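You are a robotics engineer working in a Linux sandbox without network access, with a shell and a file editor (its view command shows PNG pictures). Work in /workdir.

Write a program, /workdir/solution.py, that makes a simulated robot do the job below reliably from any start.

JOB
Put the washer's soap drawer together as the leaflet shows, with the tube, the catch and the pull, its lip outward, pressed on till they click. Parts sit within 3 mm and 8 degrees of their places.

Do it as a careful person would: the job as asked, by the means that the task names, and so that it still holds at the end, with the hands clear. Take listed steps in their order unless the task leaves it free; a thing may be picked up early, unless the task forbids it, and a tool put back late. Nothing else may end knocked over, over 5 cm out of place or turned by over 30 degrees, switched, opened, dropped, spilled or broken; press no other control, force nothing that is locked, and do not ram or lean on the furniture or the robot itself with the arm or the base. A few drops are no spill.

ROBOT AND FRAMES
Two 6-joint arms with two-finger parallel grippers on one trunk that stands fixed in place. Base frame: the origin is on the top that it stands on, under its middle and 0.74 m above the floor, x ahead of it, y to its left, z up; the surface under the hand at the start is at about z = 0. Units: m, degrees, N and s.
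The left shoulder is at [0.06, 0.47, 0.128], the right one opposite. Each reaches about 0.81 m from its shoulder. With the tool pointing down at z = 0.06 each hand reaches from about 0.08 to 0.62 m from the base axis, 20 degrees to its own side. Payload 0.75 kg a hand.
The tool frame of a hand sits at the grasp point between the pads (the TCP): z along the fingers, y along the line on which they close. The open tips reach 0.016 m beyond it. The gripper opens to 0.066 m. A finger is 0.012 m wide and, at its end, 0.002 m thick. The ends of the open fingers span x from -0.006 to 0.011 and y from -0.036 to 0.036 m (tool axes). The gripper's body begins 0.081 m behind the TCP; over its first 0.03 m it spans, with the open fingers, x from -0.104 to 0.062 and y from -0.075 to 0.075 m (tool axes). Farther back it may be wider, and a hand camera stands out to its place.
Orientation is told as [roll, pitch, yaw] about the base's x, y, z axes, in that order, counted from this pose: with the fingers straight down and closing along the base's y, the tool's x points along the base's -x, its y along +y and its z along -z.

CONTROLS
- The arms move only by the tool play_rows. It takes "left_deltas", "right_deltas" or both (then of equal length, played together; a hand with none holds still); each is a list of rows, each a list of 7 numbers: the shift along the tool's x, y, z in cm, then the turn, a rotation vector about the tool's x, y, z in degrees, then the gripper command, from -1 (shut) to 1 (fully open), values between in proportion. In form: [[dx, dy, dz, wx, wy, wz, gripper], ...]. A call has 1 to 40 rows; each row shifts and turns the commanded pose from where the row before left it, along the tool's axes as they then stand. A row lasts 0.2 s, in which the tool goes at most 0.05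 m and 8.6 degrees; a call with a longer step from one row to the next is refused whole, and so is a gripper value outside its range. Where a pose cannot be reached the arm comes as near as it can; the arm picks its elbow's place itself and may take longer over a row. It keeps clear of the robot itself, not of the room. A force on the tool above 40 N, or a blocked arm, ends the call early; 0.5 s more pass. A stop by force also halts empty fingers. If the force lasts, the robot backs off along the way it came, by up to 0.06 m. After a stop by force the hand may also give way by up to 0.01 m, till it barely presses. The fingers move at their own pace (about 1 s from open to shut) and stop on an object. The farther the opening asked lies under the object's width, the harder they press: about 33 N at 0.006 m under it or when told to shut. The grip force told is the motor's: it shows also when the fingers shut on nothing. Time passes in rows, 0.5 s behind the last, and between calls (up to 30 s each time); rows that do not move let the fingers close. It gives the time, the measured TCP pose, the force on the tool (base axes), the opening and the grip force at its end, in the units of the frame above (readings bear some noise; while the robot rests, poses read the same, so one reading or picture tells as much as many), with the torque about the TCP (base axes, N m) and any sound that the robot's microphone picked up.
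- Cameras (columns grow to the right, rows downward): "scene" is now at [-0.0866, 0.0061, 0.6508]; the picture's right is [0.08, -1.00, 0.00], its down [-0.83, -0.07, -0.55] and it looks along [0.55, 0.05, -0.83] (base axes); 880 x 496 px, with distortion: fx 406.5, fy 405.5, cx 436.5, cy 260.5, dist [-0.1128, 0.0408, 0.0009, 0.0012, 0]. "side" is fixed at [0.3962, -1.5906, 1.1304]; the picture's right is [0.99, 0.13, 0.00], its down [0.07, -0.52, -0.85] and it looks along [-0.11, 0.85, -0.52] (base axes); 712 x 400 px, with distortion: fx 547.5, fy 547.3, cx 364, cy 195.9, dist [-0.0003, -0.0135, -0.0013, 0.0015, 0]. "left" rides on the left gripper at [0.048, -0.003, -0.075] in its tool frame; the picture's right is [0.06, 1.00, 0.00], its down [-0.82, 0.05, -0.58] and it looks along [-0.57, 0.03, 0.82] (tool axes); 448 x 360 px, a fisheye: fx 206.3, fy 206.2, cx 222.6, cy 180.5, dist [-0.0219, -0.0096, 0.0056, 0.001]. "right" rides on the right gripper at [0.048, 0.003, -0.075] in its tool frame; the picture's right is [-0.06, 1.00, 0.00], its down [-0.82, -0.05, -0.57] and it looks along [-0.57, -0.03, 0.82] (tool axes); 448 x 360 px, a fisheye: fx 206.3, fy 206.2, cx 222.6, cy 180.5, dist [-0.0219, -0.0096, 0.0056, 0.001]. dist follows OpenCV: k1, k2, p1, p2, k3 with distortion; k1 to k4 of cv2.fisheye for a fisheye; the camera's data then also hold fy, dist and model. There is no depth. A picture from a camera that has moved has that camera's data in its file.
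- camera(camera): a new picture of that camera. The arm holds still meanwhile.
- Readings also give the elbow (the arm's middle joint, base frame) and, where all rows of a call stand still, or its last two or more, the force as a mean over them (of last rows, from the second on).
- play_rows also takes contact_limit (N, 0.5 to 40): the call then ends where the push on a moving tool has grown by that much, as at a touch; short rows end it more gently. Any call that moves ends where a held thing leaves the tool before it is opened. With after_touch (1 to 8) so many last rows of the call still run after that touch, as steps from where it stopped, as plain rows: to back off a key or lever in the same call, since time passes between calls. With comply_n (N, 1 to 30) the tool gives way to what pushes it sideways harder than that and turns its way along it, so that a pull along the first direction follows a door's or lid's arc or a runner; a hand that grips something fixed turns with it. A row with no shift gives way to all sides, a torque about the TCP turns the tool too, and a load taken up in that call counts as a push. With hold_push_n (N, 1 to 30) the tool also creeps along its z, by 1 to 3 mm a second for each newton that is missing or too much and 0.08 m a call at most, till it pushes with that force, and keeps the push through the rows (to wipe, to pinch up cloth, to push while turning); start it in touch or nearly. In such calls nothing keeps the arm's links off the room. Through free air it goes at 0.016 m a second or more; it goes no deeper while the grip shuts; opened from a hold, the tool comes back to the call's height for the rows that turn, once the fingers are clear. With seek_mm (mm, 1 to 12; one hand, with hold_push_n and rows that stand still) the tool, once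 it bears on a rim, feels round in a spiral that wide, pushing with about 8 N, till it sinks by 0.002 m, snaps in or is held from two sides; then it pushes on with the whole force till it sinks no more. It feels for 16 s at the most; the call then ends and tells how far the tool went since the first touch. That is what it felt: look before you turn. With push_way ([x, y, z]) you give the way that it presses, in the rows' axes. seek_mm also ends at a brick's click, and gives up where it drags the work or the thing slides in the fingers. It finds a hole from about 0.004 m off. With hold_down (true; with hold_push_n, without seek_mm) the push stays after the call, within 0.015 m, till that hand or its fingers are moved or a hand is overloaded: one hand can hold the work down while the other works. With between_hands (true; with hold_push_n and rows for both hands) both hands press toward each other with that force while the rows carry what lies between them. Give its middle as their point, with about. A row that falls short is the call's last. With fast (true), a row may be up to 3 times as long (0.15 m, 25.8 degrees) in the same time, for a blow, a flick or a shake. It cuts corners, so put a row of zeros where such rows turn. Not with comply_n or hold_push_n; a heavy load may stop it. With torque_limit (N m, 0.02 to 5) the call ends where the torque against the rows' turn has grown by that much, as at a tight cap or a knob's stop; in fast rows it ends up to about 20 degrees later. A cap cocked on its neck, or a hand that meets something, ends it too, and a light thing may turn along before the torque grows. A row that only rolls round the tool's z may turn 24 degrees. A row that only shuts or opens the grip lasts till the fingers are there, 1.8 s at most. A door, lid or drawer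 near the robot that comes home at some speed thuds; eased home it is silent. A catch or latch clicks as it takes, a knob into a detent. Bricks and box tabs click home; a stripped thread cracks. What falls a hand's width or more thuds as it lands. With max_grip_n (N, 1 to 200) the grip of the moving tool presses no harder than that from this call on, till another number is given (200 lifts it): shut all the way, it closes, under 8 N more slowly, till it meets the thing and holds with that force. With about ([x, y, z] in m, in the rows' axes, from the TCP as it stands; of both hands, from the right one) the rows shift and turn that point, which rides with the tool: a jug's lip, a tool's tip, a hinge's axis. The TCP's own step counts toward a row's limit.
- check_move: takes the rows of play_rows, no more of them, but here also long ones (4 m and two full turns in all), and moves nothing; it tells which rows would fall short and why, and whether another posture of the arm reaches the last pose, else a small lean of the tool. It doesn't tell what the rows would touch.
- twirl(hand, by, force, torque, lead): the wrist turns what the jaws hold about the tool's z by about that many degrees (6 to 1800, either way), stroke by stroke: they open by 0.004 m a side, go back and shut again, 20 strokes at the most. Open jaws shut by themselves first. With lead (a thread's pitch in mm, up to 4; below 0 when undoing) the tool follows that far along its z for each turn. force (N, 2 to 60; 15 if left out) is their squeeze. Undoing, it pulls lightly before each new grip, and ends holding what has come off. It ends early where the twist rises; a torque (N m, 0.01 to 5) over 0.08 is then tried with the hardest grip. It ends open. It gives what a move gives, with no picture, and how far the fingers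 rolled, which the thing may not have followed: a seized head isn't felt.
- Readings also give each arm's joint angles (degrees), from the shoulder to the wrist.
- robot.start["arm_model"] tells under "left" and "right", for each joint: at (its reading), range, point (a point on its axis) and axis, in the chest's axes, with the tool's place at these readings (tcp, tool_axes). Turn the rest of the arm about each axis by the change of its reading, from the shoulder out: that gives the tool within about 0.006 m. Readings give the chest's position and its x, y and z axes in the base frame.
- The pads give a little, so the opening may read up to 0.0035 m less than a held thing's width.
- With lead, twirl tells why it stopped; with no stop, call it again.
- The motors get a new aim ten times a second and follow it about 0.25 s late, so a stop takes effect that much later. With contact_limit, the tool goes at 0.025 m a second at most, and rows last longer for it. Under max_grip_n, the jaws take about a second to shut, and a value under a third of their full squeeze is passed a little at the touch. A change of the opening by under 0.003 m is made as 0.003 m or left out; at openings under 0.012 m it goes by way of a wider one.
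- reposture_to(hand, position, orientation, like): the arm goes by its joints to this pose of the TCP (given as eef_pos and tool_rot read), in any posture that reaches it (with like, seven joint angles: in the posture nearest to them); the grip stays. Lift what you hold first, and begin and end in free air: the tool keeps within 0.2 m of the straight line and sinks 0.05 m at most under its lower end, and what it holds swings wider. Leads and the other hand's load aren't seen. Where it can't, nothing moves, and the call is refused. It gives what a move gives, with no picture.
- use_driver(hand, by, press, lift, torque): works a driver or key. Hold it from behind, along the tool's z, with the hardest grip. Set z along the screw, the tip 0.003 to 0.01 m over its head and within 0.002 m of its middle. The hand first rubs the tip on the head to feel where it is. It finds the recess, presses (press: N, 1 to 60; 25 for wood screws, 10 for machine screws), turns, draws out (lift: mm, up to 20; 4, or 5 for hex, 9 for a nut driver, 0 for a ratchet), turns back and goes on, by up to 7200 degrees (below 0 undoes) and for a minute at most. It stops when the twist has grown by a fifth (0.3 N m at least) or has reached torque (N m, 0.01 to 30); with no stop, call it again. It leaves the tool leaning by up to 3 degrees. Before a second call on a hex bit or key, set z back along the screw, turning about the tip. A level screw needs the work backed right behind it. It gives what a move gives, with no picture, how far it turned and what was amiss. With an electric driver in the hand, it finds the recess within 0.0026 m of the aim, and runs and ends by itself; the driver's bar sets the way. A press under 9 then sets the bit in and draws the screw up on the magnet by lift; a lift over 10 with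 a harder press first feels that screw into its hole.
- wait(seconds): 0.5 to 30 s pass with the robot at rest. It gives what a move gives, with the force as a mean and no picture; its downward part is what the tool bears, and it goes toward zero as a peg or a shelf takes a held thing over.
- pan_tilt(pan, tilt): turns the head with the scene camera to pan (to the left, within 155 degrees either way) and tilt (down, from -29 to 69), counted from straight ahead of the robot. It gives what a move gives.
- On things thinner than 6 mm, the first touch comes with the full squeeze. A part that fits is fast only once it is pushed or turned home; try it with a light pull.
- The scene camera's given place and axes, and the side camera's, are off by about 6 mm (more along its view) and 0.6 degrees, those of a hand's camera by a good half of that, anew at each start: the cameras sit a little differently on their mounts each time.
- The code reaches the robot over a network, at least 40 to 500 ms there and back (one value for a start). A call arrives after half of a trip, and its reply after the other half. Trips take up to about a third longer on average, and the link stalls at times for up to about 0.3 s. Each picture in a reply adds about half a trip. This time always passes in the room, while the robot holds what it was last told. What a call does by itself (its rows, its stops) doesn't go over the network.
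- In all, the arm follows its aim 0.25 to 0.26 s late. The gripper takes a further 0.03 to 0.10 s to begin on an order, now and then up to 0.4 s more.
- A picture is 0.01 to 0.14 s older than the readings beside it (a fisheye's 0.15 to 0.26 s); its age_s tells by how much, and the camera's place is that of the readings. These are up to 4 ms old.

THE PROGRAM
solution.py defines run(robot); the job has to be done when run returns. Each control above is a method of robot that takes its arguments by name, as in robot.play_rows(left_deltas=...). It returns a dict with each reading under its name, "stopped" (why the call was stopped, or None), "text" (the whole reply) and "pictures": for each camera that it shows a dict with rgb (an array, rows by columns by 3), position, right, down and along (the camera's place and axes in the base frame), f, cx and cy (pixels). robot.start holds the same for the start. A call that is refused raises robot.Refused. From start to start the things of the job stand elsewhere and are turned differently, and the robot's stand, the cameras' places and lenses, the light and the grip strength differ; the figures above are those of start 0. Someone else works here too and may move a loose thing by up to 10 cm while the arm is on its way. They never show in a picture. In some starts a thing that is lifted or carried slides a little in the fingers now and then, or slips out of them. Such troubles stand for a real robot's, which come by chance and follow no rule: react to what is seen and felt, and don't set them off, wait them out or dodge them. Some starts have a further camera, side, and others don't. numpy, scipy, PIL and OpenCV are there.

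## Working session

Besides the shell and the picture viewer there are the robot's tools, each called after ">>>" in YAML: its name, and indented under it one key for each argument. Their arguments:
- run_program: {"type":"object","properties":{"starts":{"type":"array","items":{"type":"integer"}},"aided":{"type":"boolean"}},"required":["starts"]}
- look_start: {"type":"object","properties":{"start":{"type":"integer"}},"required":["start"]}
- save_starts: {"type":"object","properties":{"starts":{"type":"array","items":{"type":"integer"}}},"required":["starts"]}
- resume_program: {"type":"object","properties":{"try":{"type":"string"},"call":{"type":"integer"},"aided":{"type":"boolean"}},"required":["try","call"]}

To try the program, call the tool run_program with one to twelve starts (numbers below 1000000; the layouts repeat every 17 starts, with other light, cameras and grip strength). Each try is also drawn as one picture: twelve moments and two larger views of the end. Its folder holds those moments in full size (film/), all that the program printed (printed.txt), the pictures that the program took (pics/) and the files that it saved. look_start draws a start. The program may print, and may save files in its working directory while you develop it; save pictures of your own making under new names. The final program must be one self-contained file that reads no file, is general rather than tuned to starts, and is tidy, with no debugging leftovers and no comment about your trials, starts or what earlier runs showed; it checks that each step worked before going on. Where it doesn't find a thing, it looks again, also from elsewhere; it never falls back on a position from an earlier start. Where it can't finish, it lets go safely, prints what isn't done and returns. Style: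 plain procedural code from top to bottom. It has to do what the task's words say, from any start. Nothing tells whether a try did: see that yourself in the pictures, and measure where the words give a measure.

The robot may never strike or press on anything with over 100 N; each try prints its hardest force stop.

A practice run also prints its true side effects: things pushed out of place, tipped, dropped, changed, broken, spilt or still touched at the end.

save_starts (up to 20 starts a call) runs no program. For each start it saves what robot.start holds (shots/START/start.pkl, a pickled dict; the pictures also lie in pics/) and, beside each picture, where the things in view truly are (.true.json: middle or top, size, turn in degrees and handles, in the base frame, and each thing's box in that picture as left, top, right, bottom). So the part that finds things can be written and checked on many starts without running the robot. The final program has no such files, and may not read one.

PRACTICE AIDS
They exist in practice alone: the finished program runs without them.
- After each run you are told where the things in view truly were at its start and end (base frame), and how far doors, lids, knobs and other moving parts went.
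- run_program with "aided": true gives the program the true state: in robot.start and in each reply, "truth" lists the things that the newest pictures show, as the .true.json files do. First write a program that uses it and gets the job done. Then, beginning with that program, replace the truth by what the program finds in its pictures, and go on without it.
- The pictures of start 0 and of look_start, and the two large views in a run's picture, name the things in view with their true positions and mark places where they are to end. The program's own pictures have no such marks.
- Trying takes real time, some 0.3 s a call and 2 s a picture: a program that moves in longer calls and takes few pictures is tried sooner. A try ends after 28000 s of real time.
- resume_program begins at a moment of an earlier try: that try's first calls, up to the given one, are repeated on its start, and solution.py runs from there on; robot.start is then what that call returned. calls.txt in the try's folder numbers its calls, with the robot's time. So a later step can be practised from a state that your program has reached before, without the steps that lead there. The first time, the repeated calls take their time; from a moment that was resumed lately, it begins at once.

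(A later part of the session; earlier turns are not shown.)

```bash
cd /workdir; ls; wc -l src/* dev/*.py; cat build.sh; cat src/a_geometry.py src/b_shapes.py
```

```text
build.sh
dev
pics
runs
shots
solution.py
src
start0
    88 src/a_geometry.py
   111 src/b_shapes.py
   236 src/c_vision.py
   211 src/d_motion.py
   155 src/e_finding.py
   113 src/f_calibration.py
   276 src/g_handling.py
    21 src/y_task.py
    47 src/z_debug.py
    62 dev/ba.py
    32 dev/base0.py
    13 dev/body0.py
    27 dev/cal.py
    19 dev/col.py
    22 dev/e1.py
    41 dev/e2.py
    23 dev/e3.py
    38 dev/e4.py
    13 dev/e5.py
    28 dev/e6.py
    26 dev/fing.py
    41 dev/fing2.py
    55 dev/kin0.py
    26 dev/lay.py
    20 dev/lib.py
    18 dev/mont.py
    72 dev/parts.py
     9 dev/t.py
    16 dev/view.py
   117 dev/vis0.py
    35 dev/y_task_keep.py
  2011 total
#!/bin/bash
# build.sh [final]
cd /workdir
if [ "$1" = final ]; then cat src/[a-y]_*.py | grep -v '#DBG' > solution.py; else cat src/[a-z]_*.py > solution.py; fi
python -c "import ast;ast.parse(open('solution.py').read())" && wc -l solution.py
"""Assembles the washer's soap drawer in the order of its leaflet.

The head camera finds the parts, the hand cameras measure them by fitting their shapes to the
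pictures, and every part is looked at again once it is in its place.
Lengths are in metres, except in the shape tables (millimetres). Poses are 4 x 4 matrices.
"""
from types import SimpleNamespace

import cv2
import numpy as np
from scipy.optimize import least_squares
from scipy.spatial import ConvexHull
from scipy.spatial.transform import Rotation

MM = 0.001
DEG = np.pi / 180
HANDS = ('left', 'right')
UP = np.array([0.0, 0.0, 1.0])


# ---------------------------------------------------------------- poses

def shift(x=0.0, y=0.0, z=0.0):
    pose = np.eye(4)
    pose[:3, 3] = x, y, z
    return pose


def twist(change):
    """The pose with this shift (first three numbers) and rotation vector (last three)."""
    pose = shift(*change[:3])
    pose[:3, :3] = cv2.Rodrigues(np.array(change[3:], float))[0]
    return pose


def untwist(pose):
    return np.r_[pose[:3, 3], Rotation.from_matrix(pose[:3, :3]).as_rotvec()]


def turn(axis, degrees):
    change = np.zeros(6)
    change[3 + 'xyz'.index(axis)] = degrees * DEG
    return twist(change)


def inv(pose):
    back = np.eye(4)
    back[:3, :3] = pose[:3, :3].T
    back[:3, 3] = -pose[:3, :3].T @ pose[:3, 3]
    return back


def apply(pose, points):
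    return np.asarray(points) @ pose[:3, :3].T + pose[:3, 3]


def place_of(pose):
    return shift(*pose[:3, 3])


def rotation_of(pose):
    return inv(place_of(pose)) @ pose


def spun(pose, degrees):
    """The pose turned about the vertical through its own origin."""
    return place_of(pose) @ turn('z', degrees) @ rotation_of(pose)


def heading(pose):
    return np.arctan2(pose[1, 0], pose[0, 0]) / DEG


def between(start, end, share):
    spin = untwist(inv(start) @ end)[3:] * share
    return shift(*((end - start)[:3, 3] * share)) @ start @ twist([0, 0, 0, *spin])


def gap(a, b):
    """Distance and angle (degrees) between two poses."""
    change = untwist(inv(a) @ b)
    return np.linalg.norm(change[:3]), np.linalg.norm(change[3:]) / DEG


def unit(vectors):
    return vectors / (np.linalg.norm(vectors, axis=-1, keepdims=True) + 1e-12)


# ---------------------------------------------------------------- shapes

def box(x0, x1, y0, y1, z0, z1):
    return np.array([[x, y, z] for x in (x0, x1) for y in (y0, y1) for z in (z0, z1)]) * MM


def slab(half_x, half_y, z0, z1):
    return box(-half_x, half_x, -half_y, half_y, z0, z1)


def post(x, y, radius, z0, z1, sides=24):
    angles = np.arange(sides) * 2 * np.pi / sides
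    return np.array([[x + radius * np.cos(a), y + radius * np.sin(a), z] for z in (z0, z1) for a in angles]) * MM


def walls(half_x, half_y, height):
    x, y = half_x - 3, half_y - 3
    return [box(-half_x, -x, -half_y, half_y, 0, height), box(x, half_x, -half_y, half_y, 0, height),
            box(-x, x, -half_y, -y, 0, height), box(-x, x, y, half_y, 0, height), slab(x, y, 0, 3)]


def mirrored(solids, axis):
    flip = np.where(np.arange(3) == 'xyz'.index(axis), -1, 1)
    return solids + [solid * flip for solid in solids]


def distance_to(shape, points):
    """How far each point is outside the shape; a lower bound near corners, negative inside."""
    return np.min([(points @ faces[:, :3].T + faces[:, 3]).max(1) for faces in shape.faces], 0)


def make_shape(solids, step=1.5):
    """A union of convex solids, with points along its edges and the two faces that meet at each."""
    shape = SimpleNamespace(solids=solids, faces=[], wires=[], step=step * MM)
    rows = []
    for corners in solids:
        hull = ConvexHull(corners)
        faces = hull.equations
        shape.faces.append(faces[np.unique(faces.round(5) + 0.0, axis=0, return_index=True)[1]])
        wire = [corners]
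        for i, neighbours in enumerate(hull.neighbors):
            for k, j in enumerate(neighbours):
                if j > i and faces[i, :3] @ faces[j, :3] < 0.9995:
                    a, b = corners[np.delete(hull.simplices[i], k)]
                    count = max(1, round(np.linalg.norm(b - a) / shape.step))
                    points = a + np.outer((np.arange(count) + 0.5) / count, b - a)
                    wire.append(points)
                    rows += [[p, (b - a) / count, faces[i, :3], faces[j, :3]] for p in points]
        shape.wires.append(np.vstack(wire))
    point, along, one, other = np.array(rows).transpose(1, 0, 2)
    cosine = (one * other).sum(1, keepdims=True)
    off_one, off_other = unit(other - cosine * one), unit(one - cosine * other)
    probes = (one - off_one, other - off_other, one + other, 2 * off_one - one / 5, 2 * off_other - other / 5)
    real = np.all([distance_to(shape, point + 0.2 * MM * probe) > 0 for probe in probes], 0)
    shape.point, shape.along = point[real], along[real]
    shape.normal = np.stack([one, other], 1)[real]
    shape.inward = -np.stack([off_one, off_other], 1)[real]
    shape.corners = np.vstack(solids)
    shape.middle = (shape.corners.min(0) + shape.corners.max(0)) / 2
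    return shape


def blocks_sight(shape, eye, points, depth=1.0):
    """Whether the shape cuts the rays from the eye through the points, up to depth times their length."""
    blocked = np.zeros(len(points), bool)
    for faces in shape.faces:
        slope = (points - eye) @ faces[:, :3].T
        share = -(faces[:, :3] @ eye + faces[:, 3]) / np.where(np.abs(slope) < 1e-12, 1e-12, slope)
        enter = np.where(slope < 0, share, 0).max(1).clip(0)
        blocked |= enter < np.where(slope >= 0, share, depth).min(1).clip(None, depth)
    return blocked


# The body's y points to its rear; the front's and the pull's y point away from their show side.
BODY = (walls(78.1, 80, 44)
        + mirrored([box(22.7, 25.7, -77, 77, 0, 44), box(48.3, 52.1, -84.5, -80, 0, 40),
                    box(42.2, 58.2, -87, -84.5, 0, 40)], 'x')
        + [box(-22.7, 22.7, -13.6, -11.6, 0, 42), box(25.7, 75.1, 25.6, 27.6, 0, 27),
           box(-13, 13, 80, 96.3, 0, 34), box(-4.4, 4.4, 85.5, 91.5, 34, 44)])
DIVIDER = [slab(23.5, 1.7, 0, 42), slab(14.9, 5.7, 42, 55.5)]
SHAPES = dict(
    body=make_shape(BODY, 3),
    tube=make_shape([post(0, 0, 7.5, 0, 39.7)]),
    cap=make_shape([post(0, 0, 12.4, 0, 43.6, 32)]),
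    cover=make_shape([slab(21.5, 30.5, 0, 4.2), slab(5.7, 16.7, 4.2, 23)]),
    gate=make_shape(DIVIDER),
    divider=make_shape(DIVIDER),
    cup=make_shape(walls(23.5, 23.5, 53.7), 2),
    catch=make_shape([slab(12.9, 7.3, 0, 19.7)]),
    front=make_shape([slab(84.2, 6.9, 0, 56)] + mirrored([post(28, 0, 2.5, 56, 63, 12)], 'x'), 3),
    pull=make_shape([box(-42, 42, -6.7, 6.7, 0, 8), box(-42, 42, -12.6, 6.7, 8, 13.5)], 2),
    holder=make_shape([slab(32, 45, 0, 5)] + mirrored([box(-32, 32, 19, 24.5, 5, 22),
                                                       box(-32, 32, 29.5, 35, 5, 22)], 'y'), 3),
    leaflet=make_shape([np.vstack([box(-210, 210, 0, 6, 0, 1), box(-210, 210, 134, 190, 264, 265),
                                   box(-210, 210, 189, 190, 0, 1)])], 10),
)
COLOURS = dict(body='plain', tube='plain', cap='blue', cover='blue', gate='teal', divider='plain', cup='yellow',
               catch='red', front='plain', pull='black', holder='wood', leaflet='any')

# One finger in the tool's frame, shut; its tip is at z = 16 and its middle at x = FINGER_X.
FINGER_X = 3.0
FINGER = [np.array([[FINGER_X + side * x, y, z] for side in (-1, 1) for x, y, z in
                    ((4.83, 0.18, 16), (4.83, 2.0, 16), (28.8, 6.76, -53), (19.2, 31.1, -53))]) * MM,
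          box(14, 31, 7, 33, -62, -46), box(-30, 22, 3, 45, -85, -53)]
FINGERS = {side: make_shape([solid * [1, side, 1] for solid in FINGER], 3) for side in (-1, 1)}
PALM = make_shape([box(-30, 30, -75, 75, -112, -81), box(-104, -30, -25, 25, -140, -81),
                   box(30, 64, -16, 16, -112, -66), box(-45, 45, -35, 35, -230, -112)], 10)
STAND = make_shape([post(0, 0, 50, 0, 110, 12), np.vstack([post(0, 0, 30, 110, 111, 12), post(-90, 0, 30, 449, 450, 12)])]
                   + mirrored([post(60, 470, 105, 0, 25, 12), post(60, 470, 65, 25, 170, 12), box(-95, 60, 420, 520, 0, 70)], 'y'), 15)
```

```bash
cd /workdir; cat src/c_vision.py src/d_motion.py
```

```text
# ---------------------------------------------------------------- pictures

# Log red/green and log blue/green ratios, counted from those of a colourless thing.
MAT_TINT = np.array([-0.20, -0.20])
TINTS = dict(blue=(-0.65, 0.6), teal=(-1.15, -0.07), yellow=(0.22, -1.27), red=(1.4, -0.1), wood=(0.36, -0.36))


def picture_pose(picture):
    pose = shift(*picture['position'])
    pose[:3, :3] = Rotation.from_matrix(np.c_[picture['right'], picture['down'], picture['along']]).as_matrix()
    return pose


def make_view(picture, pose):
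    """A picture with its camera's pose, its colours measured against the mat, and a mask of usable pixels."""
    rgb = picture['rgb'].astype(np.float32)
    logs = np.log(cv2.GaussianBlur(rgb, (0, 0), 0.9) + 10)
    tint = logs[..., [0, 2]] - logs[..., 1:2]
    greenish = ((tint < -0.09) & (tint > -0.5)).all(2)
    mat = np.median(tint[greenish], 0) if greenish.sum() > 1500 else np.array([-0.19, -0.29])
    rows, columns = np.indices(rgb.shape[:2])
    free = np.zeros(rgb.shape[:2], np.uint8)
    free[4:-4, 4:-4] = 1
    if picture['model'] == 'fisheye':
        free[np.hypot(columns - picture['cx'], rows - picture['cy']) > 212] = 0
    return SimpleNamespace(lens=picture, pose=pose, free=free, rgb=cv2.GaussianBlur(rgb, (0, 0), 0.6),
                           tint=(tint - mat + MAT_TINT).astype(np.float32), maps={})


def colour_map(view, colour):
    """How surely each pixel has this colour, from 0 to 1; 'any' is whatever isn't mat."""
    if colour not in view.maps:
        if colour == 'any':
            sure = np.linalg.norm(view.tint - MAT_TINT, axis=2) / 0.14 - 0.5
        elif colour == 'plain':
            sure = 1.5 - np.linalg.norm(view.tint, axis=2) / 0.14
        elif colour == 'black':
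            mat, light = 1.001 - colour_map(view, 'any'), view.rgb.mean(2)
            shade = light * cv2.blur(mat, (61, 61)) / cv2.blur(mat * light, (61, 61)).clip(1e-3)
            sure = np.maximum(colour_map(view, 'plain'), 3 - 5 * shade)
        else:
            a, b = unit(np.array(TINTS[colour]))
            sure = (view.tint @ [a, b] - 1.6 * np.abs(view.tint @ [-b, a])) / (0.3 * np.hypot(*TINTS[colour]))
        view.maps[colour] = sure.clip(0, 1).astype(np.float32)
    return view.maps[colour]


def project(view, points):
    x, y, z = np.moveaxis(apply(inv(view.pose), points), -1, 0)
    lens, k = view.lens, view.lens['dist']
    if lens['model'] == 'fisheye':
        radius = np.hypot(x, y) + 1e-12
        angle = np.arctan2(radius, z)
        gain = angle * np.polyval([k[3], k[2], k[1], k[0], 1], angle ** 2) / radius
        u, v = x * gain, y * gain
    else:
        x, y = x / z.clip(MM), y / z.clip(MM)
        square = x * x + y * y
        gain = np.polyval([k[4], k[1], k[0], 1], square)
        u = x * gain + 2 * k[2] * x * y + k[3] * (square + 2 * x * x)
        v = y * gain + 2 * k[3] * x * y + k[2] * (square + 2 * y * y)
    return np.stack([lens['f'] * u + lens['cx'], lens['fy'] * v + lens['cy']], -1)


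def sample(image, pixels, smooth=cv2.INTER_LINEAR):
    flat = pixels.reshape(-1, 2).astype(np.float32)
    table = np.resize(flat, (len(flat) // 1000 + 1, 1000, 2))
    values = cv2.remap(image, table, None, smooth).reshape(table.size // 2, -1)
    return values[:len(flat)].reshape(pixels.shape[:-1] + image.shape[2:])


def silhouette(view, shape, pose, margin=0):
    mask = np.zeros_like(view.free)
    for wire in shape.wires:
        pixels = project(view, apply(pose, wire)).clip(-3000, 3000).round().astype(np.int32)
        cv2.fillConvexPoly(mask, cv2.convexHull(pixels), 1)
    return cv2.dilate(mask, cv2.getStructuringElement(cv2.MORPH_ELLIPSE, (2 * margin + 1,) * 2))


def without(view, things, margin=3):
    """The same view with these (shape, pose) pairs masked out."""
    free = view.free.copy()
    for shape, pose in things:
        free[silhouette(view, shape, pose, margin) > 0] = 0
    return SimpleNamespace(**{**vars(view), 'free': free})


def seen_edges(view, shape, pose, kind, screens=()):
    """Visible edge points with their picture normals, which point off the face that shows.

    kind is 'outline' (against the background), 'rim' (of high top faces) or 'all'.
    """
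    eye = (inv(pose) @ view.pose)[:3, 3]
    slant = (unit(eye - shape.point)[:, None] * shape.normal).sum(2)
    facing = slant > 0
    contour = facing[:, 0] != facing[:, 1]
    crease = (slant > 0.1).all(1) & ((shape.normal[:, 0] * shape.normal[:, 1]).sum(1) < 0.8)
    face = np.where(contour, facing[:, 1], shape.normal[:, 1, 2] > shape.normal[:, 0, 2]).astype(int)
    index = np.arange(len(face))
    keep = contour if kind == 'outline' else contour | crease
    if kind == 'rim':
        keep = keep & (shape.normal[index, face, 2] > 0.9) & (shape.point[:, 2] > 39 * MM)
    index = index[keep]
    inward = shape.inward[index, face[index]]
    if kind == 'outline':
        hidden = blocks_sight(shape, eye, shape.point[index] + 0.7 * MM * unit(shape.normal[index].sum(1)), 9.0)
    else:
        hidden = blocks_sight(shape, eye, shape.point[index] + 0.2 * MM * shape.normal[index].sum(1))
    points = apply(pose, shape.point[index])
    for screen, screen_pose in screens:
        hidden |= blocks_sight(screen, (inv(screen_pose) @ view.pose)[:3, 3], apply(inv(screen_pose), points), 0.99)
    index, inward, points = index[~hidden], inward[~hidden], points[~hidden]
    pixels = project(view, points)
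    along = project(view, points + shape.along[index] @ pose[:3, :3].T) - pixels
    normal = unit(along[:, ::-1] * [-1, 1])
    normal *= -np.sign(((project(view, points + 0.1 * MM * inward @ pose[:3, :3].T) - pixels) * normal).sum(1))[:, None]
    return SimpleNamespace(point=points, pixel=pixels, normal=normal, length=np.linalg.norm(along, axis=1),
                           contour=contour[index], free=sample(view.free, pixels, cv2.INTER_NEAREST) > 0)


def edge_offsets(image, edges, reach, sign=0):
    """Offset and strength of the best edge within reach pixels; sign 1 wants a brighter inside, -1 a darker."""
    steps = np.arange(-reach - 1, reach + 1.01, 0.5)
    line = edges.pixel[:, None] + steps[:, None] * edges.normal[:, None]
    aside = (edges.normal[:, ::-1] * [-1.2, 1.2])[:, None]
    profile = np.atleast_3d(sum(sample(image, line + k * aside, cv2.INTER_CUBIC) for k in (-1, 0, 1)) / 3)
    drop = profile[:, :-2] - profile[:, 2:]
    slope = np.where(sign * drop.sum(2) < 0, 0, np.linalg.norm(drop, axis=2))
    before, here, after, steps = slope[:, :-2], slope[:, 1:-1], slope[:, 2:], steps[2:-2]
    peaks = np.where((here >= before) & (here > after), here * np.exp(-(steps / reach) ** 2), 0)
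    best = np.arange(len(peaks)), peaks.argmax(1)
    bend = np.minimum(before[best] - 2 * here[best] + after[best], -1e-6)
    offset = steps[best[1]] + (0.25 * (before[best] - after[best]) / bend).clip(-0.5, 0.5)
    return offset, np.where(peaks[best] > 0, here[best], 0)


def pixel_rates(view, points):
    """Pixels per metre of each point's motion along the three axes."""
    pixels = project(view, points)
    return np.stack([project(view, points + 1e-5 * axis) - pixels for axis in np.eye(3)], 1) * 1e5


def solve_change(rates, offsets, weights, reach, doubt, so_far):
    """A robust least-squares step, held back by the doubt about each of its six numbers."""
    change, prior = np.zeros(6), 1 / np.square(doubt)
    for _ in range(5):
        trust = weights / (1 + ((offsets - rates @ change) / max(reach / 3, 0.5)) ** 2) ** 2
        change = np.linalg.solve((rates.T * trust) @ rates + np.diag(prior), (rates.T * trust) @ offsets - prior * so_far)
    return change


def evidence(view, name):
    """Which edges of a thing to go by, in what image, and whether their inside has to be the brighter."""
    return ('rim', view.rgb[..., [0, 2]].mean(2), 1) if name == 'body' else ('all', view.rgb, 0)


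def fit_shape(views, name, pose, doubt, reaches, anchor=None, screens=(), coarse=0):
    """Moves the shape onto its edges in the views; the first `coarse` rounds go by its colour alone.

    doubt is in mm and degrees along the anchor's axes. Returns the pose and the share of edges found.
    """
    shape = SHAPES[name]
    anchor = shift(*apply(pose, shape.middle)) if anchor is None else anchor
    doubt = np.array(doubt) * np.repeat([MM, DEG], 3)
    total, start, found = np.zeros(6), pose, 0.0
    for number, reach in enumerate(reaches):
        rows = []
        for view in views:
            by_colour = 'outline', colour_map(view, COLOURS[name]) * 60, 1
            kind, image, sign = by_colour if number < coarse else evidence(view, name)
            edges = seen_edges(view, shape, pose, kind, screens)
            if edges.free.sum() < 8:
                continue
            offset, strength = edge_offsets(image, edges, reach, sign)
            rate = (pixel_rates(view, edges.point) * edges.normal[:, None]).sum(2) @ anchor[:3, :3]
            length = edges.length * edges.free * np.where(edges.contour | (kind == 'rim'), 1, 0.4)
            rows.append(np.c_[rate, np.cross(apply(inv(anchor), edges.point), rate), offset, strength, length])
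        if not rows:
            return pose, 0.0
        rows = np.vstack(rows)
        rates, (offset, strength, length) = rows[:, :6], rows[:, 6:].T
        change = solve_change(rates, offset, 0.6 * length * (strength / 14).clip(0, 1) ** 2, reach, doubt, total)
        total += change
        pose = anchor @ twist(total) @ inv(anchor) @ start
        found = np.average((np.abs(offset - rates @ change) < 1.2) & (strength > 4), weights=length + 1e-9)
    return pose, found


def moved_edges(view, edges, moves, count):
    """About `count` of the edge points under each shift, with their normals and their shares of the whole."""
    some = slice(None, None, max(1, len(edges.point) // count))
    pixels = edges.pixel[some] + np.einsum('ma,nak->mnk', moves, pixel_rates(view, edges.point[some]))
    weight = edges.length[some] * sample(view.free, pixels, cv2.INTER_NEAREST)
    return pixels, edges.normal[some], weight / (0.7 * weight.sum(1, keepdims=True) + 0.3 * edges.length[some].sum())


def outline_match(view, name, pose, moves, screens=()):
    """For each shift of the pose, how well the outline parts the thing's colour from its surroundings."""
    edges = seen_edges(view, SHAPES[name], pose, 'outline', screens)
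    if len(edges.point) < 6:
        return np.zeros(len(moves))
    pixels, normal, share = moved_edges(view, edges, moves, 60)
    step = normal * np.clip(np.sqrt(edges.length.sum()) / 6, 1.5, 4)
    own = colour_map(view, COLOURS[name])
    contrast = (sample(own, pixels - step) - 0.75 * sample(own, pixels + step)
                - 0.25 * sample(colour_map(view, 'any'), pixels + step))
    return (contrast * share).sum(1)


def edge_match(view, name, pose, moves, screens=()):
    """For each shift of the pose, how much of the thing's edges lies on steps in the picture."""
    kind, image, sign = evidence(view, name)
    edges = seen_edges(view, SHAPES[name], pose, kind, screens)
    if len(edges.point) < 6:
        return np.zeros(len(moves))
    pixels, normal, share = moved_edges(view, edges, moves, 160)
    drop = sample(image, pixels - 1.3 * normal) - sample(image, pixels + 1.3 * normal)
    return (np.tanh((drop if sign else np.linalg.norm(drop, axis=2)) / 35) * share).sum(1)


def grid(span, step):
    """Level shifts of up to span either way."""
    ticks = np.arange(-round(span / step), round(span / step) + 1) * step
    return np.array([[x, y, 0] for x in ticks for y in ticks])


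def search(view, name, poses, moves, screens=(), match=outline_match):
    """The best match among the poses under any of the shifts, as (score, pose)."""
    best = (-1.0, poses[0])
    for pose in poses:
        scores = match(view, name, pose, moves, screens)
        if scores.max() > best[0]:
            best = (scores.max(), shift(*moves[scores.argmax()]) @ pose)
    return best


# ---------------------------------------------------------------- arms

# Joints: waist, shoulder, elbow, forearm roll, wrist pitch, wrist roll.
UPPER_ARM, FOREARM, WRIST = 0.3059, 0.3, 0.1997
LIMITS = np.array([[-170, -85, 14, -165, 12, -168], [170, 78, 158, 165, 120, 168]]) * DEG
FRICTION = np.array([0.2, 0.42, 0.5, 0.55, 0.25, 0.2]) * DEG
RUN_UP = np.array([0.5, 0.7, 0.7, 0.7, -0.8, 0.9]) * DEG
FULL_OPENING = 0.066
DOWN = turn('y', 180)
TOOL_AXES = np.array([[0, 0, 1, 0], [0, 1, 0, 0], [-1, 0, 0, 0], [0, 0, 0, 1.0]])

# robot: the controls; arms: what is known of each arm; places: where each thing is; fitted: parts put in.
job = SimpleNamespace(robot=None, arms={}, places={}, fitted=[])


class Setback(Exception):
    """A step didn't work, and has to be begun again from a new look."""


def tool_from_joints(arm, joints):
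    waist, shoulder, elbow, roll, pitch, spin = joints / DEG
    return (shift(*arm.shoulder) @ turn('z', waist) @ turn('y', shoulder - 90) @ shift(UPPER_ARM) @ turn('y', elbow)
            @ shift(FOREARM) @ turn('x', roll) @ turn('y', pitch) @ turn('x', spin) @ shift(WRIST) @ TOOL_AXES)


def joints_from_tool(arm, pose):
    """The elbow-up joint angles for a pose; beyond its reach the arm is given as straight."""
    x, y, z = pose[:3, 3] - WRIST * pose[:3, 2] - arm.shoulder
    elbow = np.arccos(np.clip((x * x + y * y + z * z - UPPER_ARM ** 2 - FOREARM ** 2) / (2 * UPPER_ARM * FOREARM), -1, 1))
    waist = np.arctan2(y, x)
    shoulder = np.arctan2(np.hypot(x, y), z) - np.arctan2(FOREARM * np.sin(elbow), UPPER_ARM + FOREARM * np.cos(elbow))
    hand = (turn('z', waist / DEG) @ turn('y', (shoulder + elbow) / DEG - 90)).T @ rotation_of(pose) @ TOOL_AXES.T
    return np.array([waist, shoulder, elbow, np.arctan2(hand[1, 0], -hand[2, 0]),
                     np.arccos(hand[0, 0].clip(-1, 1)), np.arctan2(hand[0, 1], hand[0, 2])])


def true_tool(arm, joints=None):
    """Where the tool really is at these joint readings, by default the present ones."""
    return arm.base @ tool_from_joints(arm, (arm.joints if joints is None else joints) + arm.offsets) @ arm.flange


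def joints_for(arm, pose):
    return joints_from_tool(arm, inv(arm.base) @ pose @ inv(arm.flange)) - arm.offsets


def joint_margin(arm, pose):
    """Degrees left to the nearest joint limit; negative where the pose is out of reach."""
    joints = joints_for(arm, pose)
    return min((joints - LIMITS[0]).min(), (LIMITS[1] - joints).min()) / DEG


def take_readings(reply):
    for arm in job.arms.values():
        angles = Rotation.from_euler('xyz', reply[arm.name + '_tool_rot'], degrees=True).as_rotvec()
        arm.reading = twist([*reply[arm.name + '_eef_pos'], *angles]) @ DOWN
        arm.joints = joints_from_tool(arm, arm.reading)
        arm.width = reply[arm.name + '_gripper_width']
        arm.force = np.array(reply[arm.name + '_ft_force'])


def wake_up(robot):
    job.robot, job.places, job.fitted = robot, {}, []
    for name, side in zip(HANDS, (1, -1)):
        job.arms[name] = SimpleNamespace(
            name=name, side=side, shoulder=np.array([0.06, 0.47 * side, 0.128]), grip=1.0, load=None, hold=None,
            base=np.eye(4), flange=np.eye(4), offsets=np.zeros(6), sag=np.zeros(6))
    take_readings(robot.start)
    for arm in job.arms.values():
        arm.command = arm.reading
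        arm.mount = inv(arm.reading) @ picture_pose(robot.start['pictures'][arm.name])


def play(arm, commands, **options):
    """Sends joint commands, a row for each, and keeps track of the commanded pose."""
    rows = []
    for joints in commands:
        start, end = arm.command, tool_from_joints(arm, joints)
        distance, angle = gap(start, end)
        count = int(max(distance / 0.047, angle / 8.2)) + 1
        for step in range(count):
            pose = between(start, end, (step + 1) / count)
            change = untwist(inv(arm.command) @ pose)
            rows.append([*(change[:3] * 100).tolist(), *(change[3:] / DEG).tolist(), float(arm.grip)])
            arm.command = pose
    for first in range(0, len(rows), 40):
        reply = job.robot.play_rows(**{arm.name + '_deltas': rows[first:first + 40]}, **options)
        take_readings(reply)
        if reply['stopped']:
            arm.command = arm.reading
            raise Setback(reply['stopped'])
    return reply


def commanded(arm):
    return joints_from_tool(arm, arm.command)


def follow(arm, path, rest=0):
    """Takes the joints along a path, leading each by its friction so that they all start together."""
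    path = np.array(path)
    way = np.clip(np.diff(np.vstack([arm.joints, path]), axis=0) / (0.03 * DEG), -1, 1)
    commands = list(path + arm.sag + FRICTION * way)
    return play(arm, commands + commands[-1:] * rest)


def eased(count):
    return (1 - np.cos(np.pi * np.arange(1, count + 1) / count)) / 4 + np.arange(1, count + 1) / (2 * count)


def straight(arm, pose, step=8 * MM, rest=0):
    start = true_tool(arm)
    distance, angle = gap(start, pose)
    count = int(max(distance / step, angle / 3)) + 1
    return follow(arm, [joints_for(arm, between(start, pose, share)) for share in eased(count)], rest)


def settle(arm, pose, tolerance, tries=4, tip=(0, 0, 0.016)):
    """Comes down on a pose from just above it, again and again till the tool's point `tip` is within tolerance."""
    goal = joints_for(arm, pose)
    for attempt in range(tries):
        follow(arm, [goal - RUN_UP * share for share in (1.1, 1, 0.8, 0.6, 0.4, 0.25, 0.12, 0)], 1)
        miss = apply(true_tool(arm), tip) - apply(pose, tip)
        arm.sag += (goal - arm.joints) * (1.0 if np.linalg.norm(miss) > 2.5 * MM else 0.5)
        note('settle', attempt, miss / MM, (goal - arm.joints) / DEG)  #DBG
        if np.hypot(*miss[:2]) < tolerance and abs(miss[2]) < 2 * tolerance + 0.5 * MM:
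            break


def set_opening(arm, opening):
    arm.grip = np.clip(2 * opening / FULL_OPENING - 1, -1, 1)
    return play(arm, [commanded(arm)])


def fingers_at(pose, opening):
    return [(FINGERS[side], pose @ shift(y=side * opening / 2)) for side in (-1, 1)]


def load_of(arm, pose):
    return [(SHAPES[arm.load], pose @ arm.hold)] if arm.load else []


def obstacles(*but):
    return [(STAND, np.eye(4))] + [(SHAPES[name], pose) for name, pose in job.places.items() if name not in but]


def clearance(moving, fixed, enough=30 * MM):
    """The least distance between two lists of (shape, pose) pairs, up to `enough`."""
    least = enough
    for shape, pose in moving:
        corners = apply(pose, shape.corners)
        for other, other_pose in fixed:
            others = apply(other_pose, other.corners)
            if np.maximum(corners.min(0) - others.max(0), others.min(0) - corners.max(0)).max() < least:
                seen_from_other = inv(other_pose) @ pose
                least = min(least, distance_to(other, apply(seen_from_other, shape.point)).min(),
                            distance_to(shape, apply(inv(seen_from_other), other.point)).min())
    return least


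def hand_at(pose, opening):
    return fingers_at(pose, opening) + [(PALM, pose)]


def lowest(things):
    return min(apply(pose, shape.corners)[:, 2].min() for shape, pose in things)


def room_for(arm, pose):
    """The room that the hand and its load have at a pose."""
    moving = hand_at(pose, arm.width) + load_of(arm, pose)
    return min(lowest(moving), clearance(moving, obstacles(arm.load)))


def raised(arm, joints, height, radius):
    """Joints with the wrist at least this high and at most this far out, and the hand turned as before."""
    pose = tool_from_joints(arm, joints)
    out = pose[:3, 3] - WRIST * pose[:3, 2] - arm.shoulder
    rise = max(0.0, height - pose[2, 3])
    radius = min(radius, np.sqrt(max(0.585 ** 2 - (out[2] + rise) ** 2, 0.04)))
    pull_in = min(0.0, radius / np.hypot(*out[:2]) - 1)
    return np.clip(joints_from_tool(arm, shift(*(out[:2] * pull_in), rise) @ pose), *LIMITS)


def travel(arm, pose, rest=0):
    """Goes to a pose by the lowest way that keeps clear of everything."""
    goal = joints_for(arm, pose)
    wanted = min(20 * MM, room_for(arm, true_tool(arm)) - 2 * MM, room_for(arm, pose) - 2 * MM)
    best = None
    for height, radius in ((0, 1), (0.1, 1), (0.14, 1), (0.18, 1), (0.18, 0.42), (0.24, 0.33)):
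        stops = [arm.joints, raised(arm, arm.joints, height, radius), raised(arm, goal, height, radius), goal]
        path = []
        for start, end in zip(stops, stops[1:]):
            distance, angle = gap(tool_from_joints(arm, start), tool_from_joints(arm, end))
            count = int(np.ceil(max(distance / 0.028, angle / 6, np.abs(end - start).max() / (6 * DEG)) - 0.02))
            path += [start + (end - start) * share for share in eased(count)] if count else []
        path.append(goal)
        room = min(room_for(arm, true_tool(arm, joints)) for joints in path)
        if best is None or room > best[0] + MM:
            best = (room, path)
        if room >= wanted:
            break
    note('travel', arm.name, pose[:3, 3] / MM, 'room', best[0] / MM, wanted / MM, height, len(best[1]))  #DBG
    follow(arm, best[1], rest)


def park(arm):
    pose = shift(0.2, 0.44 * arm.side, 0.24) @ DOWN
    if gap(true_tool(arm), pose)[0] > 0.03:
        travel(arm, pose)
```

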